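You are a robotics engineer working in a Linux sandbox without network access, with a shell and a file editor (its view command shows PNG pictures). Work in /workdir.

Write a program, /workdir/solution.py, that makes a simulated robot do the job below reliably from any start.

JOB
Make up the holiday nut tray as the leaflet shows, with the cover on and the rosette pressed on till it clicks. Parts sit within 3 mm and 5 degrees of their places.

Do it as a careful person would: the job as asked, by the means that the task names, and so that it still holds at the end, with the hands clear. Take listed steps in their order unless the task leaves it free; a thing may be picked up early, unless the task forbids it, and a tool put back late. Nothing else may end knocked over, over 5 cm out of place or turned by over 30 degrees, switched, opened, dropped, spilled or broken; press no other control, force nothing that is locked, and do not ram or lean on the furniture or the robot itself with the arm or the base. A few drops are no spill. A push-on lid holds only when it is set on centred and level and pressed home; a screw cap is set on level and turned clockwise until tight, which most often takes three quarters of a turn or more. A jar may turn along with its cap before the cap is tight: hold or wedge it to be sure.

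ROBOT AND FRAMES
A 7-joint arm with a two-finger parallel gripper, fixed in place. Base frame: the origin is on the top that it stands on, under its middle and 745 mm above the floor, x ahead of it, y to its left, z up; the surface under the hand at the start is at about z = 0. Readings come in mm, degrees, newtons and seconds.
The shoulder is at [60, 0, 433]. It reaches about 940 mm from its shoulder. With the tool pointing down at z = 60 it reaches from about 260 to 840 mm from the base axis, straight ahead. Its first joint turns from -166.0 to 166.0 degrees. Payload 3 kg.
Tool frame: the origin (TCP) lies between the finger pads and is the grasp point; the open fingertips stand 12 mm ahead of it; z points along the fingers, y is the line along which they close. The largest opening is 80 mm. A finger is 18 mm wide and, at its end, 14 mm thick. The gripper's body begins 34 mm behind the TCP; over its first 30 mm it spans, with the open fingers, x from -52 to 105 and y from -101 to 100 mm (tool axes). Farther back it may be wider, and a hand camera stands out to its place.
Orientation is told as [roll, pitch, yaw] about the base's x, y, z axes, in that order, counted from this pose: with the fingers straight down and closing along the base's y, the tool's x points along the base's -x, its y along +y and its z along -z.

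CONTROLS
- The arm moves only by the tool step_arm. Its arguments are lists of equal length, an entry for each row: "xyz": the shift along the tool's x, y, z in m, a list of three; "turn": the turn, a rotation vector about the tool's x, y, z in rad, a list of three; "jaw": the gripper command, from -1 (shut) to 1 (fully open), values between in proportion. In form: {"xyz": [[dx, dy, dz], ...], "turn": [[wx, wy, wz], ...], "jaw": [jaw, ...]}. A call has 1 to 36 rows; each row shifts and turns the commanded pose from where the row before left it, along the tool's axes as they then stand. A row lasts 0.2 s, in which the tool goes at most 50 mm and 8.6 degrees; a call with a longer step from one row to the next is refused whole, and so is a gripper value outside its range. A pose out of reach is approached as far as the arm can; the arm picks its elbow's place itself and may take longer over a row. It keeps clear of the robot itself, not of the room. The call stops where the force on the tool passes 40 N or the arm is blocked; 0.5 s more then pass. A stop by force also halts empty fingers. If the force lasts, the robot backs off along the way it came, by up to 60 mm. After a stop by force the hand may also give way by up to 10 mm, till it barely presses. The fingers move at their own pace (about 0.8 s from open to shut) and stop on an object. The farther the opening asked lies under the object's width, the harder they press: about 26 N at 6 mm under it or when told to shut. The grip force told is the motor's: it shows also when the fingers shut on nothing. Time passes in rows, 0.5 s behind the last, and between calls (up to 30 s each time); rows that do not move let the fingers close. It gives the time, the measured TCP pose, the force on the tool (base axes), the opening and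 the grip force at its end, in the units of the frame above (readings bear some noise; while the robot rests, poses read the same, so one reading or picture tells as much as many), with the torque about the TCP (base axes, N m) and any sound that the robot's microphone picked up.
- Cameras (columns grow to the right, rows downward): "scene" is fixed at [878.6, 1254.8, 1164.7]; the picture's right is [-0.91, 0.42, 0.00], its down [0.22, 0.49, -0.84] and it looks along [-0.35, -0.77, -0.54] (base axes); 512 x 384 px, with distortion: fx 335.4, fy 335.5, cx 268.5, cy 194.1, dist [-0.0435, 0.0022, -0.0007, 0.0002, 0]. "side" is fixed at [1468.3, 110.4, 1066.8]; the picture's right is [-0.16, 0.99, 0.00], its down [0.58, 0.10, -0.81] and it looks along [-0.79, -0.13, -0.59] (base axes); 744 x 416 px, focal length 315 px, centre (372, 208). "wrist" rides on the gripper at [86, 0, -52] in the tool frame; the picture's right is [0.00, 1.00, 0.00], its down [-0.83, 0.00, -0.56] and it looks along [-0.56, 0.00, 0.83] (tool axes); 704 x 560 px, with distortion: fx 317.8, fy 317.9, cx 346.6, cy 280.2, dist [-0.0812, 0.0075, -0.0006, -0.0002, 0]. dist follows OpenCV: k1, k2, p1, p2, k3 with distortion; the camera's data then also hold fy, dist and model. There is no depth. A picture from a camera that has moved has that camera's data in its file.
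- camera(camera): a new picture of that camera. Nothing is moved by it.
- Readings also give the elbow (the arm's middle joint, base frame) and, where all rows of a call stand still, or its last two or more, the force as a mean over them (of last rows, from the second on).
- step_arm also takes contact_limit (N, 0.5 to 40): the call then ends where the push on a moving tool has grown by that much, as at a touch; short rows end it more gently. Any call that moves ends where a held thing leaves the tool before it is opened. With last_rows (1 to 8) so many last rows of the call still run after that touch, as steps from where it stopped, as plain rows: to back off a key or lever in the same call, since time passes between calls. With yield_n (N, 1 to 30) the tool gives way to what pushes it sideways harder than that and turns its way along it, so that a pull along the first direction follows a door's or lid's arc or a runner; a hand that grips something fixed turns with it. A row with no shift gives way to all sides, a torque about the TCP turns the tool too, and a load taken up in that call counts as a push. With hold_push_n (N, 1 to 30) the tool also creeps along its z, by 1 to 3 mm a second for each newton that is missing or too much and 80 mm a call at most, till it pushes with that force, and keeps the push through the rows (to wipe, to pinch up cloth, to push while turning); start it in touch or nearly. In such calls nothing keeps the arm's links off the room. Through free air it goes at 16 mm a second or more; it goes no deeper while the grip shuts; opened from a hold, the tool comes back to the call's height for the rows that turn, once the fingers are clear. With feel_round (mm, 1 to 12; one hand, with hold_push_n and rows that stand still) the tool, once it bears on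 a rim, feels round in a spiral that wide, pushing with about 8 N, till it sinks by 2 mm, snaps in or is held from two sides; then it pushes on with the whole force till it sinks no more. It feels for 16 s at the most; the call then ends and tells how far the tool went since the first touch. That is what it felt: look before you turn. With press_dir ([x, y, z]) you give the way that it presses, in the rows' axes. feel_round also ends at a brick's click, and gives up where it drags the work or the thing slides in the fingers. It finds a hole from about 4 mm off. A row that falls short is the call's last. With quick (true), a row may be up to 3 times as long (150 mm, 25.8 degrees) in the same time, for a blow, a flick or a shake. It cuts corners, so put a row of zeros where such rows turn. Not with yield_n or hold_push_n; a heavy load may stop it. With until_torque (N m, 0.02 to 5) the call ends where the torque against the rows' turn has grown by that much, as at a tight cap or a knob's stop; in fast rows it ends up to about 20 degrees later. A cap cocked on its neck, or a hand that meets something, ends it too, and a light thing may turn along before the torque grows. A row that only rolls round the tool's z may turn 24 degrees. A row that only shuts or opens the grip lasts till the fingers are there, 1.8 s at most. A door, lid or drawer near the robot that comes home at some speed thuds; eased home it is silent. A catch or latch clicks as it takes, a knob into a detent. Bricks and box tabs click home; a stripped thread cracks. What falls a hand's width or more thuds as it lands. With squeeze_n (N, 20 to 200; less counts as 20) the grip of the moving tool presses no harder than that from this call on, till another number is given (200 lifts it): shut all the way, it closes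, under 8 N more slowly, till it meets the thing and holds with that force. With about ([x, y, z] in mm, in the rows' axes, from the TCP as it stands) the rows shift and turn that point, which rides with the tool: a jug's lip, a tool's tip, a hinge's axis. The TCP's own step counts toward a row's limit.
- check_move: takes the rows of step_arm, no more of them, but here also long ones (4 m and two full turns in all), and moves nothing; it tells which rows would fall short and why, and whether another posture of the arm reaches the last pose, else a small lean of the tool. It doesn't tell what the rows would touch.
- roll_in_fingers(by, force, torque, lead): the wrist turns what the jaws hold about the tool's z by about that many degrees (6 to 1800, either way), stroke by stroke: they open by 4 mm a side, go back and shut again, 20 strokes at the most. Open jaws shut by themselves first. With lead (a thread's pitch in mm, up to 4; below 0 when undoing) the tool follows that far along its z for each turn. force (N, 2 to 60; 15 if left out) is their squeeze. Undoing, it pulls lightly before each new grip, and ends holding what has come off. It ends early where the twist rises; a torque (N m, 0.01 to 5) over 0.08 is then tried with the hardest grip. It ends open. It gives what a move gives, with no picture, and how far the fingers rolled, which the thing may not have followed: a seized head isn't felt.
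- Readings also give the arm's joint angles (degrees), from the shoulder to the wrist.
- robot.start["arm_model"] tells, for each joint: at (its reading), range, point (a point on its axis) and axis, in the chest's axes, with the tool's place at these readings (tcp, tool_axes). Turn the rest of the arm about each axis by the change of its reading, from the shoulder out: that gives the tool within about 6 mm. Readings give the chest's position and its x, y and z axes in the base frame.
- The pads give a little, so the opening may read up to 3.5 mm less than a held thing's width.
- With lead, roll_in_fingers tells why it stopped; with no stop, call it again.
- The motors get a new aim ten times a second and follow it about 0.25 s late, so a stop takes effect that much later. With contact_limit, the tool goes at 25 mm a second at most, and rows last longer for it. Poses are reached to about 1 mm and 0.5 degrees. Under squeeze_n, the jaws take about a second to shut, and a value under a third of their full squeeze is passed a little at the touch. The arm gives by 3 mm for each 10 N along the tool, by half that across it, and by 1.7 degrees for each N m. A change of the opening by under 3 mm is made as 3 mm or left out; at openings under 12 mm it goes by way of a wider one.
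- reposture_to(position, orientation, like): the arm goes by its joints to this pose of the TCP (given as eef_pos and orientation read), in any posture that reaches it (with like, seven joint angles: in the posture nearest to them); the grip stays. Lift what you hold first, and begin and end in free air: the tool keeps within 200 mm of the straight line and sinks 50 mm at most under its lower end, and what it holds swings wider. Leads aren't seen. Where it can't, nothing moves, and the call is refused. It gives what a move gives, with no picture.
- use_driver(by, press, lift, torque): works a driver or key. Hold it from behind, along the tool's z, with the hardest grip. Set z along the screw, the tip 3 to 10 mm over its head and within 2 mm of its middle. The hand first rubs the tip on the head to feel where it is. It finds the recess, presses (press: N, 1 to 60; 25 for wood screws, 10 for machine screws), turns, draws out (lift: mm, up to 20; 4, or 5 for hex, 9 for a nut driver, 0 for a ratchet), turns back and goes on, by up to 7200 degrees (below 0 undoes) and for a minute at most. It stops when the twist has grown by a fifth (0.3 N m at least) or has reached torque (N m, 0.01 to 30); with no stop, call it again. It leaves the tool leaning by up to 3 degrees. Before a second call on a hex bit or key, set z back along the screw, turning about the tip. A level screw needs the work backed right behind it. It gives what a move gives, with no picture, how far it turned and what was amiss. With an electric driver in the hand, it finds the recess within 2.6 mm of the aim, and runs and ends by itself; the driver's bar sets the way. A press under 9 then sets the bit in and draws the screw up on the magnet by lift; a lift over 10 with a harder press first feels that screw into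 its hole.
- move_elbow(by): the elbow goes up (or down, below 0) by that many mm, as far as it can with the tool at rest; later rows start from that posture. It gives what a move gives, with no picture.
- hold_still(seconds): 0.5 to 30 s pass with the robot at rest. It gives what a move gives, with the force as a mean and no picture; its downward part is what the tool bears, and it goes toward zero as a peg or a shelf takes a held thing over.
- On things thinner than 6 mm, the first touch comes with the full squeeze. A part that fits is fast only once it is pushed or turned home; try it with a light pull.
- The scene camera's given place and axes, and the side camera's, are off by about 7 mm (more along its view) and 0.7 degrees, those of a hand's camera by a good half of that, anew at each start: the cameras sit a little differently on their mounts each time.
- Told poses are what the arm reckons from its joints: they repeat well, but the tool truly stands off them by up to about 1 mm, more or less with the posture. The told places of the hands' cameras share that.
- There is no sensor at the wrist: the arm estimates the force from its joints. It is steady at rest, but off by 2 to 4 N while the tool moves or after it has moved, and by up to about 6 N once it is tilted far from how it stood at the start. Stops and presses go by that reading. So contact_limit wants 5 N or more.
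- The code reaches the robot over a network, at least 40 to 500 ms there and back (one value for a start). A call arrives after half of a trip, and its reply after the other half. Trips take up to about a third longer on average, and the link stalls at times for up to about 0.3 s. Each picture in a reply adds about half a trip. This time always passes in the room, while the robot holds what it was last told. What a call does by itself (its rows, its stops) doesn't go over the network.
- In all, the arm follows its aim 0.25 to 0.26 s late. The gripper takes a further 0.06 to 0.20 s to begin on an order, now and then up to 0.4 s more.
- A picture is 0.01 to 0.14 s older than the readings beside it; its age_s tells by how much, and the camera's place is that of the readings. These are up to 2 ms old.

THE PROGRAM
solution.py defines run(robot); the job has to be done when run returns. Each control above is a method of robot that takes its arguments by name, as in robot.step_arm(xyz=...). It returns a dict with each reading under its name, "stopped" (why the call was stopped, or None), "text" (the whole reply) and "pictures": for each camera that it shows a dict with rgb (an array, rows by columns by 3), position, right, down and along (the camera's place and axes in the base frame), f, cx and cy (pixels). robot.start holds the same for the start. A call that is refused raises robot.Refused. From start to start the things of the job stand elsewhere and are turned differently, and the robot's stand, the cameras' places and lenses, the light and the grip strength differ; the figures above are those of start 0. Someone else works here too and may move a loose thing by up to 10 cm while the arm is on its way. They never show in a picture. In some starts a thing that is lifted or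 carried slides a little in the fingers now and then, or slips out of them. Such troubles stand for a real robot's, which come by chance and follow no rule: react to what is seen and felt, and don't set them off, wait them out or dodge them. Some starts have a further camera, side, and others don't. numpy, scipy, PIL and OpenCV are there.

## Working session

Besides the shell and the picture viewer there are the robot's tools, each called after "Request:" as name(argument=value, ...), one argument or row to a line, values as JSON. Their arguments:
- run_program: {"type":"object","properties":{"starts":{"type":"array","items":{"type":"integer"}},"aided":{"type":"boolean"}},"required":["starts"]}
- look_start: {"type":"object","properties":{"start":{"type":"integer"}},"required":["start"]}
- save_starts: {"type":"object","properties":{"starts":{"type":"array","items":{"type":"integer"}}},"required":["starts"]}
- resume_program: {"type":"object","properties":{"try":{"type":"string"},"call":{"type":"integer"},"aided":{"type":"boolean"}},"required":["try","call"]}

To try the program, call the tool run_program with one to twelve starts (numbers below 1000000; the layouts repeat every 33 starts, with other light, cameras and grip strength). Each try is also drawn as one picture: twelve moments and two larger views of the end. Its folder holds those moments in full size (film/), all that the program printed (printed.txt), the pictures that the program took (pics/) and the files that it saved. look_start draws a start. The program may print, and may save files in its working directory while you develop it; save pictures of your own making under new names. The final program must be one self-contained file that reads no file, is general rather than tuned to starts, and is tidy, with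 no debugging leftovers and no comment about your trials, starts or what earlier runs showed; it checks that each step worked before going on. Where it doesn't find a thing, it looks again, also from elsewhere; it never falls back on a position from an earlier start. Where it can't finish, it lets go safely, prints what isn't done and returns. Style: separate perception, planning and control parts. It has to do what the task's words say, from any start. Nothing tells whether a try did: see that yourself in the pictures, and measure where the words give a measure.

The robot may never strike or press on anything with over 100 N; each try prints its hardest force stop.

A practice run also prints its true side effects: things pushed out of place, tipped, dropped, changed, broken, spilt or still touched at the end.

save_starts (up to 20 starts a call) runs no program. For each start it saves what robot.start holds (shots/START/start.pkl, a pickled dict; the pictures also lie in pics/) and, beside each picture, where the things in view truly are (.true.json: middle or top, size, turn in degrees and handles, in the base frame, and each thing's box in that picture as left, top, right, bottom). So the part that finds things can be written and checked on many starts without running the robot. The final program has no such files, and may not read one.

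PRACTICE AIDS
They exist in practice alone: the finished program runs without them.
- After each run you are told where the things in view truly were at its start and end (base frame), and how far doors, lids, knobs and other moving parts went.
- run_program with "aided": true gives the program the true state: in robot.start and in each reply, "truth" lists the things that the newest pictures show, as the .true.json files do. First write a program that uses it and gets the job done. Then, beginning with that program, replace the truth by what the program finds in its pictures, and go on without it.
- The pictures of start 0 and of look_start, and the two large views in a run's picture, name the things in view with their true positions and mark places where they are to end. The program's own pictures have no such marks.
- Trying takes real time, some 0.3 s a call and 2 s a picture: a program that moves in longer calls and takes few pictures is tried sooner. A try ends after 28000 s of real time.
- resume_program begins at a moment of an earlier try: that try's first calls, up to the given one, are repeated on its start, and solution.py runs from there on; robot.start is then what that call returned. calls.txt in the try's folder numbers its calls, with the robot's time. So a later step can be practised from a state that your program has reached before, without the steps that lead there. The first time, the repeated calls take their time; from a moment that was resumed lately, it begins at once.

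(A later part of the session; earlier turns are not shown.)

View /workdir/start0/pics/000_scene.png

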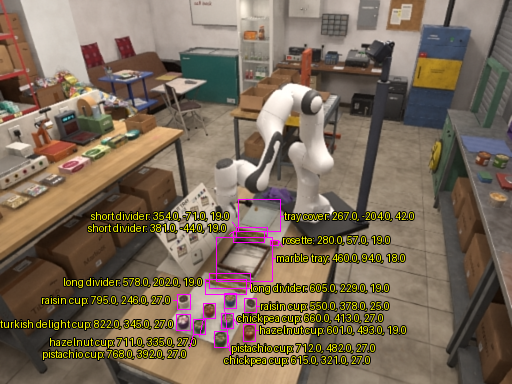

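```bash
cd /workdir; ls runs/006_start6 runs/006_start6/pics | head -200 | tr '\n' ' '; echo; cat runs/006_start6/calls.txt | head -30; cat lay.py; cat dev/mont.py
```

```text
runs/006_start6: calls.txt film film.png pics printed.txt solution.py  runs/006_start6/pics: 000_scene.json 000_scene.png 000_side.json 000_side.png 000_wrist.json 000_wrist.png 002_scene.json 002_scene.png 004_scene.json 004_scene.png 006_scene.json 006_scene.png 008_wrist.json 008_wrist.png 010_wrist.json 010_wrist.png 013_wrist.json 013_wrist.png 015_wrist.json 015_wrist.png 018_wrist.json 018_wrist.png 020_wrist.json 020_wrist.png 023_wrist.json 023_wrist.png 028_wrist.json 028_wrist.png 032_wrist.json 032_wrist.png 034_wrist.json 034_wrist.png 036_wrist.json 036_wrist.png 039_wrist.json 039_wrist.png 041_wrist.json 041_wrist.png 044_wrist.json 044_wrist.png 046_wrist.json 046_wrist.png 049_wrist.json 049_wrist.png 054_wrist.json 054_wrist.png 058_wrist.json 058_wrist.png 060_wrist.json 060_wrist.png 062_wrist.json 062_wrist.png 065_wrist.json 065_wrist.png 067_wrist.json 067_wrist.png 069_wrist.json 069_wrist.png 071_wrist.json 071_wrist.png 075_wrist.json 075_wrist.png 080_wrist.json 080_wrist.png 083_wrist.json 083_wrist.png 085_wrist.json 085_wrist.png 088_wrist.json 088_wrist.png 090_wrist.json 090_wrist.png 092_wrist.json 092_wrist.png 094_wrist.json 094_wrist.png 097_wrist.json 097_wrist.png 100_wrist.json 100_wrist.png 105_wrist.json 105_wrist.png 108_wrist.json 108_wrist.png 111_wrist.json 111_wrist.png 113_wrist.json 113_wrist.png 115_wrist.json 115_wrist.png 118_wrist.json 118_wrist.png 120_wrist.json 120_wrist.png 122_wrist.json 122_wrist.png 127_wrist.json 127_wrist.png 129_wrist.json 129_wrist.png 132_wrist.json 132_wrist.png 134_wrist.json 134_wrist.png 136_wrist.json 136_wrist.png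 139_wrist.json 139_wrist.png 141_wrist.json 141_wrist.png 145_wrist.json 145_wrist.png 148_wrist.json 148_wrist.png 150_wrist.json 150_wrist.png 152_wrist.json 152_wrist.png 154_wrist.json 154_wrist.png 157_wrist.json 157_wrist.png 159_wrist.json 159_wrist.png 163_wrist.json 163_wrist.png 167_wrist.json 167_wrist.png 169_wrist.json 169_wrist.png 171_wrist.json 171_wrist.png 173_wrist.json 173_wrist.png 177_wrist.json 177_wrist.png 179_wrist.json 179_wrist.png 181_wrist.json 181_wrist.png 185_wrist.json 185_wrist.png 188_wrist.json 188_wrist.png 190_wrist.json 190_wrist.png 193_wrist.json 193_wrist.png 195_wrist.json 195_wrist.png 198_wrist.json 198_wrist.png 200_wrist.json 200_wrist.png 202_wrist.json 202_wrist.png 206_wrist.json 206_wrist.png 208_wrist.json 208_wrist.png 
1 3.2 s step_arm
2 3.3 s camera
3 6.5 s step_arm
4 6.6 s camera
5 7.8 s step_arm
6 7.9 s camera
7 10.9 s step_arm
8 11.0 s camera
9 12.4 s step_arm
10 12.5 s camera
11 13.6 s step_arm
12 13.7 s camera
13 15.3 s step_arm
14 15.4 s camera
15 18.8 s step_arm
16 18.9 s camera
17 19.9 s step_arm
18 20.0 s camera
19 21.2 s step_arm
20 22.6 s step_arm
21 22.8 s camera
22 24.0 s step_arm
23 25.2 s step_arm
24 26.7 s step_arm
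25 26.8 s camera
26 28.0 s step_arm
27 29.2 s step_arm
28 29.3 s camera
29 32.5 s step_arm
30 32.6 s camera
import json,glob,pickle,numpy as np
def things(s):
    th={}
    for c in ['scene','side','wrist']:
        try: d=json.load(open(f'shots/{s}/pics/000_{c}.true.json'))
        except: continue
        for t in d['things']:
            th.setdefault((t['name'],tuple(t['centre'])),t)
    return list(th.values())
if __name__=='__main__':
  for s in range(33):
    th=things(s)
    d=pickle.load(open(f'shots/{s}/start.pkl','rb'))
    L=np.array([t['centre'][:2] for t in th if t['name']=='long divider']); S=np.array([t['centre'][:2] for t in th if t['name']=='short divider'])
    yaw=[t['yaw'] for t in th if t['name']=='long divider'][0]
    a=np.radians(yaw); v=np.array([np.cos(a),np.sin(a)]); u=np.array([v[1],-v[0]])
    o=L.mean(0)
    f=lambda p:[int(round((np.array(p[:2])-o)@u)),int(round((np.array(p[:2])-o)@v))]
    g=lambda n:([t for t in th if t['name']==n]+[dict(centre=[0,0,0],yaw=0,tilt=-1,foot_top_z=[0,0])])[0]
    tr,cv,ro=g('marble tray'),g('tray cover'),g('rosette')
    cups=[t for t in th if 'cup' in t['name']]
    C=np.array([c['centre'][:2] for c in cups]); D=np.linalg.norm(C[:,None]-C[None],axis=2)+1e3*np.eye(len(C))
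    w=lambda x:int((x-yaw+180)%360-180)
    print(s,len(th),len(d['pictures']),'yaw',yaw,'base',f([0,0]),'S',f(S.mean(0)),'tray',f(tr['centre']),w(tr['yaw']),'r%d'%np.hypot(*tr['centre'][:2]),'cov',f(cv['centre']),w(cv['yaw']),cv['tilt'],'r%d'%np.hypot(*cv['centre'][:2]),'ros',f(ro['centre']),ro['tilt'],ro['foot_top_z'][0],'r%d'%np.hypot(*ro['centre'][:2]),'cups r %d..%d'%(np.hypot(*C.T).min(),np.hypot(*C.T).max()),'dmin %d'%D.min(),[int(c['tilt']) for c in cups if c['tilt']])
import sys,cv2,numpy as np
out=sys.argv[1]; cols=int(sys.argv[2]); sc=float(sys.argv[3]); rot=int(sys.argv[4])
ims=[]
for f in sys.argv[5:]:
    im=cv2.imread(f)
    if rot: im=im[::-1,::-1].copy()
    im=cv2.resize(im,None,fx=sc,fy=sc,interpolation=cv2.INTER_CUBIC if sc>1 else cv2.INTER_AREA)
    cv2.putText(im,f.split('/')[-1][:-4],(4,14),0,0.5,(255,255,0),1)
    ims.append(im)
h=max(i.shape[0] for i in ims); w=max(i.shape[1] for i in ims)
ims=[cv2.copyMakeBorder(i,0,h-i.shape[0],0,w-i.shape[1],0) for i in ims]
while len(ims)%cols: ims.append(ims[0]*0)
cv2.imwrite(out,np.vstack([np.hstack(ims[i:i+cols]) for i in range(0,len(ims),cols)]))
```

```bash
cd /workdir; sed -n '/^def run/,$p' runs/006_start6/solution.py | head -150; P=runs/006_start6/pics; python3 dev/mont.py pics/m.png 4 0.6 1 $P/0{18,20,23,28,32,34,36,39,41,44,46,49}_wrist.png 2>&1 | tail -1; ls $P | grep wrist.png | tr '\n' ' '; tail -32 runs/006_start6/calls.txt | tr '\n' ';'; python3 lay.py
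```

```text
def run(robot):
    a=Arm(robot); T=robot.start['truth']
    get=lambda n:[t for t in T if t['name']==n]
    def say(): print('   ',{k:v for k,v in a.last.items() if k not in('truth','pictures','text','chest position','chest axes','elbow','joint angles',"joints allow a turn about the tool's z of",'eef_pos','orientation','contact_force','stopped','time')})
    def jaw(mm,**kw):
        a.move(a.p,jaw=mm/40-1,**kw); say()
    # hand seen from the scene camera
    a.move([420,380,420],toolR(90),hold=1); a.shot('scene')
    a.move([420,420,420],toolR(0),hold=1); a.shot('scene')
    a.move([400,440,380],toolR(0,0,0),hold=1); a.shot('scene')
    tr=get('marble tray')[0]; c=np.array(tr['centre'][:2]+[0]); ty=tr['yaw']+180
    ex=np.array([np.cos(np.radians(ty)),np.sin(np.radians(ty)),0]); ey=np.array([-ex[1],ex[0],0]); ez=np.array([0,0,1.])
    for name,yaw,offs,half in (('long divider',ty,[28.5*ey,-28.5*ey],99.3),('short divider',ty-90,[32*ex,-32*ex],88.8)):
      for k,(d,off) in enumerate(zip(get(name),offs)):
        p=np.array(d['centre'][:2]+[0.])
        a.move(p+130*ez,toolR(-45),jaw=-0.4,hold=1); a.shot()
        a.move(p+30*ez,hold=1); a.shot()
        jaw(0); a.shot()
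        a.move(p+90*ez,step=15,hold=1); a.shot()
        q=c+off
        a.move(q+90*ez,toolR(yaw),hold=1); a.shot()
        f=np.array([np.cos(np.radians(yaw)),np.sin(np.radians(yaw)),0])
        # far end low
        a.move(q+66*ez-1.5*f,toolR(yaw,2.6),hold=1); a.shot()
        a.move(q+56.3*ez-1.5*f,step=4,contact_limit=6); say()
        a.move(q+56.3*ez+1.5*f,step=1.5,hold=2); say(); a.shot()
        a.move(q+51*ez+1.0*f,toolR(yaw),step=2,contact_limit=8); say()
        a.move(q+44*ez,step=3,contact_limit=8); say()
        a.move(q+32*ez,step=3,contact_limit=8); say(); a.shot()
        jaw(22); a.move(a.p+[0,0,80],hold=1); a.shot()
    for name,cell in (('hazelnut cup',(-64,57)),('chickpea cup',(0,57)),('raisin cup',(-64,0))):
        d=sorted(get(name),key=lambda t:np.hypot(*t['centre'][:2]))[0]; p=np.array(d['centre']); 
        a.move(p+[0,0,110],toolR(20),jaw=0.8,hold=1); a.shot()
        a.move(p+[0,0,19-1],hold=1); a.shot(); jaw(0); a.shot()
        a.move(p+[0,0,90],step=15,hold=1); a.shot()
        q=c+cell[0]*ex+cell[1]*ey
        a.move(q+105*ez,toolR(ty-42),hold=1); a.shot()
        a.move(q+58*ez,step=15,hold=1); a.shot()
        a.move(q+47*ez,step=3,contact_limit=5); say(); jaw(56); a.move(a.p+[0,0,80],hold=1); a.shot()
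    d=get('tray cover')[0]; p=np.array(d['centre'][:2]+[0.])
    a.move([400,-150,170],toolR(45),hold=1)
    a.move(p+130*ez,toolR(45),jaw=0,hold=1); a.shot()
    a.move(p+66*ez,hold=1); a.shot(); jaw(0); a.shot()
    a.move(p+125*ez,step=10,hold=1); a.shot()
    a.move([380,-150,125],hold=0)
    a.move(c+125*ez,toolR(45+ty-(d['yaw']+180)),step=25,hold=1); a.shot()
    a.move(c+100*ez,step=10,hold=1); a.shot()
    a.move(c+68*ez,step=4,contact_limit=8); say(); a.shot(); jaw(40); a.move(a.p+[0,0,70],hold=1); a.shot()
    d=get('rosette')[0]; p=np.array(d['centre'][:2]+[0.])
    a.move([400,0,140],toolR(150),hold=1)
    a.move(p+70*ez,toolR(170),jaw=0.7,hold=1); a.shot()
    a.move(p+20*ez,hold=1); a.shot(); jaw(0); a.shot()
    a.move(p+60*ez,step=10,hold=1); a.shot()
    a.move([380,0,110],hold=0)
    a.move(c+110*ez,hold=1); a.shot()
    a.move(c+98*ez,hold=1); a.shot()
    a.move(c+75*ez,step=3,contact_limit=30); say(); print(a.last['text']); a.shot(); jaw(70); a.move(a.p+[0,0,70],hold=1); a.shot()
    a.move([430,0,200],toolR(90,30),hold=1); a.shot()
000_wrist.png 008_wrist.png 010_wrist.png 013_wrist.png 015_wrist.png 018_wrist.png 020_wrist.png 023_wrist.png 028_wrist.png 032_wrist.png 034_wrist.png 036_wrist.png 039_wrist.png 041_wrist.png 044_wrist.png 046_wrist.png 049_wrist.png 054_wrist.png 058_wrist.png 060_wrist.png 062_wrist.png 065_wrist.png 067_wrist.png 069_wrist.png 071_wrist.png 075_wrist.png 080_wrist.png 083_wrist.png 085_wrist.png 088_wrist.png 090_wrist.png 092_wrist.png 094_wrist.png 097_wrist.png 100_wrist.png 105_wrist.png 108_wrist.png 111_wrist.png 113_wrist.png 115_wrist.png 118_wrist.png 120_wrist.png 122_wrist.png 127_wrist.png 129_wrist.png 132_wrist.png 134_wrist.png 136_wrist.png 139_wrist.png 141_wrist.png 145_wrist.png 148_wrist.png 150_wrist.png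 152_wrist.png 154_wrist.png 157_wrist.png 159_wrist.png 163_wrist.png 167_wrist.png 169_wrist.png 171_wrist.png 173_wrist.png 177_wrist.png 179_wrist.png 181_wrist.png 185_wrist.png 188_wrist.png 190_wrist.png 193_wrist.png 195_wrist.png 198_wrist.png 200_wrist.png 202_wrist.png 206_wrist.png 208_wrist.png 151 147.4 s camera;152 149.2 s step_arm;153 151.6 s step_arm;154 151.6 s camera;155 153.1 s step_arm;156 153.2 s camera;157 155.7 s step_arm;158 155.8 s camera;159 157.0 s step_arm;160 158.2 s step_arm;161 158.2 s camera;162 161.7 s step_arm;163 163.9 s step_arm;164 164.0 s camera;165 165.2 s step_arm;166 165.3 s camera;167 167.0 s step_arm;168 167.1 s camera;169 168.8 s step_arm;170 168.8 s camera;171 170.6 s step_arm;172 172.0 s step_arm;173 172.1 s camera;174 173.1 s step_arm;175 173.2 s camera;176 175.4 s step_arm;177 175.5 s camera;178 177.3 s step_arm;179 178.5 s step_arm;180 178.6 s camera;181 181.6 s step_arm;182 181.7 s camera;0 16 3 yaw -45.0 base [571, -266] S [351, 35] tray [179, -7] -92 r469 cov [526, 67] 178 0 r336 ros [332, -108] 0 8.0 r285 cups r 667..891 dmin 71 [20]
1 16 3 yaw -90.0 base [571, -266] S [352, 35] tray [184, 5] -90 r472 cov [521, 0] -90 0 r270 ros [350, -134] 0 8.0 r257 cups r 684..891 dmin 78 []
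2 16 3 yaw 0.0 base [121, -316] S [352, 35] tray [178, -19] -168 r302 cov [521, 0] -90 0 r509 ros [364, -131] 0 8.0 r305 cups r 261..613 dmin 80 [15]
3 16 3 yaw -45.0 base [571, -316] S [352, 35] tray [178, -2] -92 r503 cov [521, 0] -90 0 r320 ros [353, -106] 0 8.0 r303 cups r 616..897 dmin 82 [14]
4 16 3 yaw -45.0 base [521, -315] S [352, 35] tray [176, 6] -90 r471 cov [521, 0] -90 0 r315 ros [329, -143] 0 0.0 r258 cups r 546..884 dmin 75 [15, 13]
5 16 3 yaw -45.0 base [521, -315] S [352, 35] tray [160, 13] 90 r488 cov [521, 0] -90 0 r315 ros [355, -115] 0 8.0 r260 cups r 569..868 dmin 73 [15]
6 16 3 yaw -45.0 base [521, -315] S [352, 35] tray [183, 8] -88 r468 cov [521, 0] -90 0 r315 ros [352, -105] 0 8.0 r269 cups r 652..838 dmin 76 []
7 16 3 yaw 0.0 base [121, -316] S [352, 35] tray [183, 9] -2 r330 cov [521, 0] -90 0 r509 ros [352, -106] 0 8.0 r312 cups r 312..602 dmin 76 [15, 20]
8 16 3 yaw -45.0 base [521, -315] S [352, 35] tray [161, -20] -3 r466 cov [521, 0] -90 0 r315 ros [345, -131] 0 8.0 r255 cups r 641..895 dmin 91 [18]
9 16 3 yaw -45.0 base [571, -266] S [351, 35] tray [185, -32] -92 r450 cov [528, 52] -4 0 r320 ros [346, -132] 0 8.0 r261 cups r 691..899 dmin 75 [17]
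10 16 3 yaw -45.0 base [521, -315] S [352, 35] tray [163, 28] -90 r496 cov [521, 0] -90 0 r315 ros [344, -112] 0 8.0 r269 cups r 670..876 dmin 66 []
11 16 3 yaw -45.0 base [521, -316] S [352, 35] tray [183, -10] -90 r455 cov [521, 0] -90 0 r315 ros [352, -106] 0 8.0 r269 cups r 634..886 dmin 80 []
12 16 3 yaw -45.0 base [521, -315] S [352, 35] tray [164, 8] -90 r481 cov [521, 0] -90 0 r315 ros [352, -105] 0 8.0 r269 cups r 639..855 dmin 70 []
13 16 3 yaw -45.0 base [521, -315] S [352, 35] tray [176, 6] -90 r471 cov [521, 0] -90 0 r315 ros [352, -105] 0 8.0 r269 cups r 652..886 dmin 74 []
14 16 3 yaw -45.0 base [221, -316] S [351, 35] tray [186, -20] -91 r298 cov [521, 0] -90 0 r436 ros [359, -127] 0 8.0 r233 cups r 382..656 dmin 74 []
15 16 3 yaw -45.0 base [521, -316] S [352, 35] tray [182, -39] -88 r437 cov [521, 0] -90 0 r315 ros [352, -106] 0 8.0 r269 cups r 639..896 dmin 71 []
16 16 3 yaw -45.0 base [521, -316] S [352, 35] tray [167, 16] -89 r485 cov [521, 0] -90 0 r315 ros [330, -119] 0 8.0 r274 cups r 652..907 dmin 79 []
17 16 3 yaw -45.0 base [521, -315] S [352, 35] tray [175, -42] -11 r440 cov [521, 0] -90 0 r315 ros [342, -147] 29 -9.0 r246 cups r 621..894 dmin 75 [22]
18 16 3 yaw -45.0 base [521, -315] S [352, 35] tray [168, -37] -92 r449 cov [521, 0] -90 0 r315 ros [345, -124] 0 8.0 r260 cups r 652..910 dmin 74 []
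19 16 3 yaw -45.0 base [221, -316] S [351, 35] tray [165, -14] -89 r307 cov [521, 0] -90 0 r436 ros [221, -316] -1 0 r0 cups r 361..636 dmin 67 []
20 16 3 yaw -45.0 base [521, -315] S [352, 35] tray [175, -25] 83 r451 cov [521, 0] -90 0 r315 ros [352, -105] 0 8.0 r269 cups r 626..881 dmin 70 [22]
21 16 3 yaw -45.0 base [521, -315] S [352, 35] tray [171, -32] -91 r450 cov [521, 0] -90 0 r315 ros [352, -105] 0 8.0 r269 cups r 638..868 dmin 63 []
22 16 3 yaw -45.0 base [521, -316] S [352, 35] tray [176, -37] -12 r443 cov [521, 0] -90 0 r315 ros [352, -106] 0 8.0 r269 cups r 626..878 dmin 78 [15]
23 16 3 yaw -45.0 base [521, -315] S [352, 35] tray [176, 6] -90 r471 cov [521, 0] -90 0 r315 ros [352, -105] 0 8.0 r269 cups r 617..885 dmin 79 [15]
24 16 3 yaw -45.0 base [571, -266] S [352, 35] tray [180, 5] -88 r475 cov [521, 0] -90 0 r270 ros [361, -146] 35 -11.0 r241 cups r 722..892 dmin 72 [14]
25 16 3 yaw 0.0 base [221, -316] S [352, 35] tray [180, -30] -94 r288 cov [522, 61] 177 0 r482 ros [352, -106] 0 8.0 r247 cups r 347..677 dmin 70 [14, 17]
26 16 3 yaw -45.0 base [521, -315] S [352, 35] tray [175, 9] -92 r474 cov [521, 0] -90 0 r315 ros [369, -104] 0 8.0 r260 cups r 665..889 dmin 71 [15]
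27 16 3 yaw -45.0 base [521, -315] S [352, 35] tray [175, -47] -91 r438 cov [521, 0] -90 0 r315 ros [352, -105] 0 8.0 r269 cups r 648..894 dmin 68 []
28 16 3 yaw -45.0 base [521, -315] S [352, 35] tray [180, -25] -92 r448 cov [521, 0] -90 0 r315 ros [344, -130] 0 8.0 r256 cups r 632..907 dmin 68 [15]
29 16 3 yaw -45.0 base [521, -316] S [352, 35] tray [169, -14] -177 r463 cov [521, 0] -90 0 r315 ros [352, -106] 0 8.0 r269 cups r 574..908 dmin 91 [15, 15, 21]
30 16 3 yaw -45.0 base [571, -266] S [351, 35] tray [177, 8] -89 r479 cov [521, 0] -90 0 r270 ros [339, -115] 0 8.0 r275 cups r 685..892 dmin 74 [12]
31 16 3 yaw -90.0 base [521, -316] S [352, 35] tray [182, -14] -93 r454 cov [521, 0] -90 0 r316 ros [364, -123] 0 8.0 r248 cups r 643..891 dmin 70 []
32 16 3 yaw -90.0 base [571, -266] S [352, 35] tray [184, 24] -90 r483 cov [521, 0] -90 0 r270 ros [359, -122] 0 8.0 r256 cups r 711..891 dmin 75 []
```

```bash
cd /workdir; P=runs/006_start6/pics; python3 dev/mont.py pics/m.png 4 0.6 1 $P/{015,018,020,028,094,097,111,113,115,120,122,127}_wrist.png; python3 dev/mont.py pics/m2.png 4 0.6 1 $P/{171,173,177,179,181,185,188,190,198,200,202,206}_wrist.png
```

```text
(no output)
```

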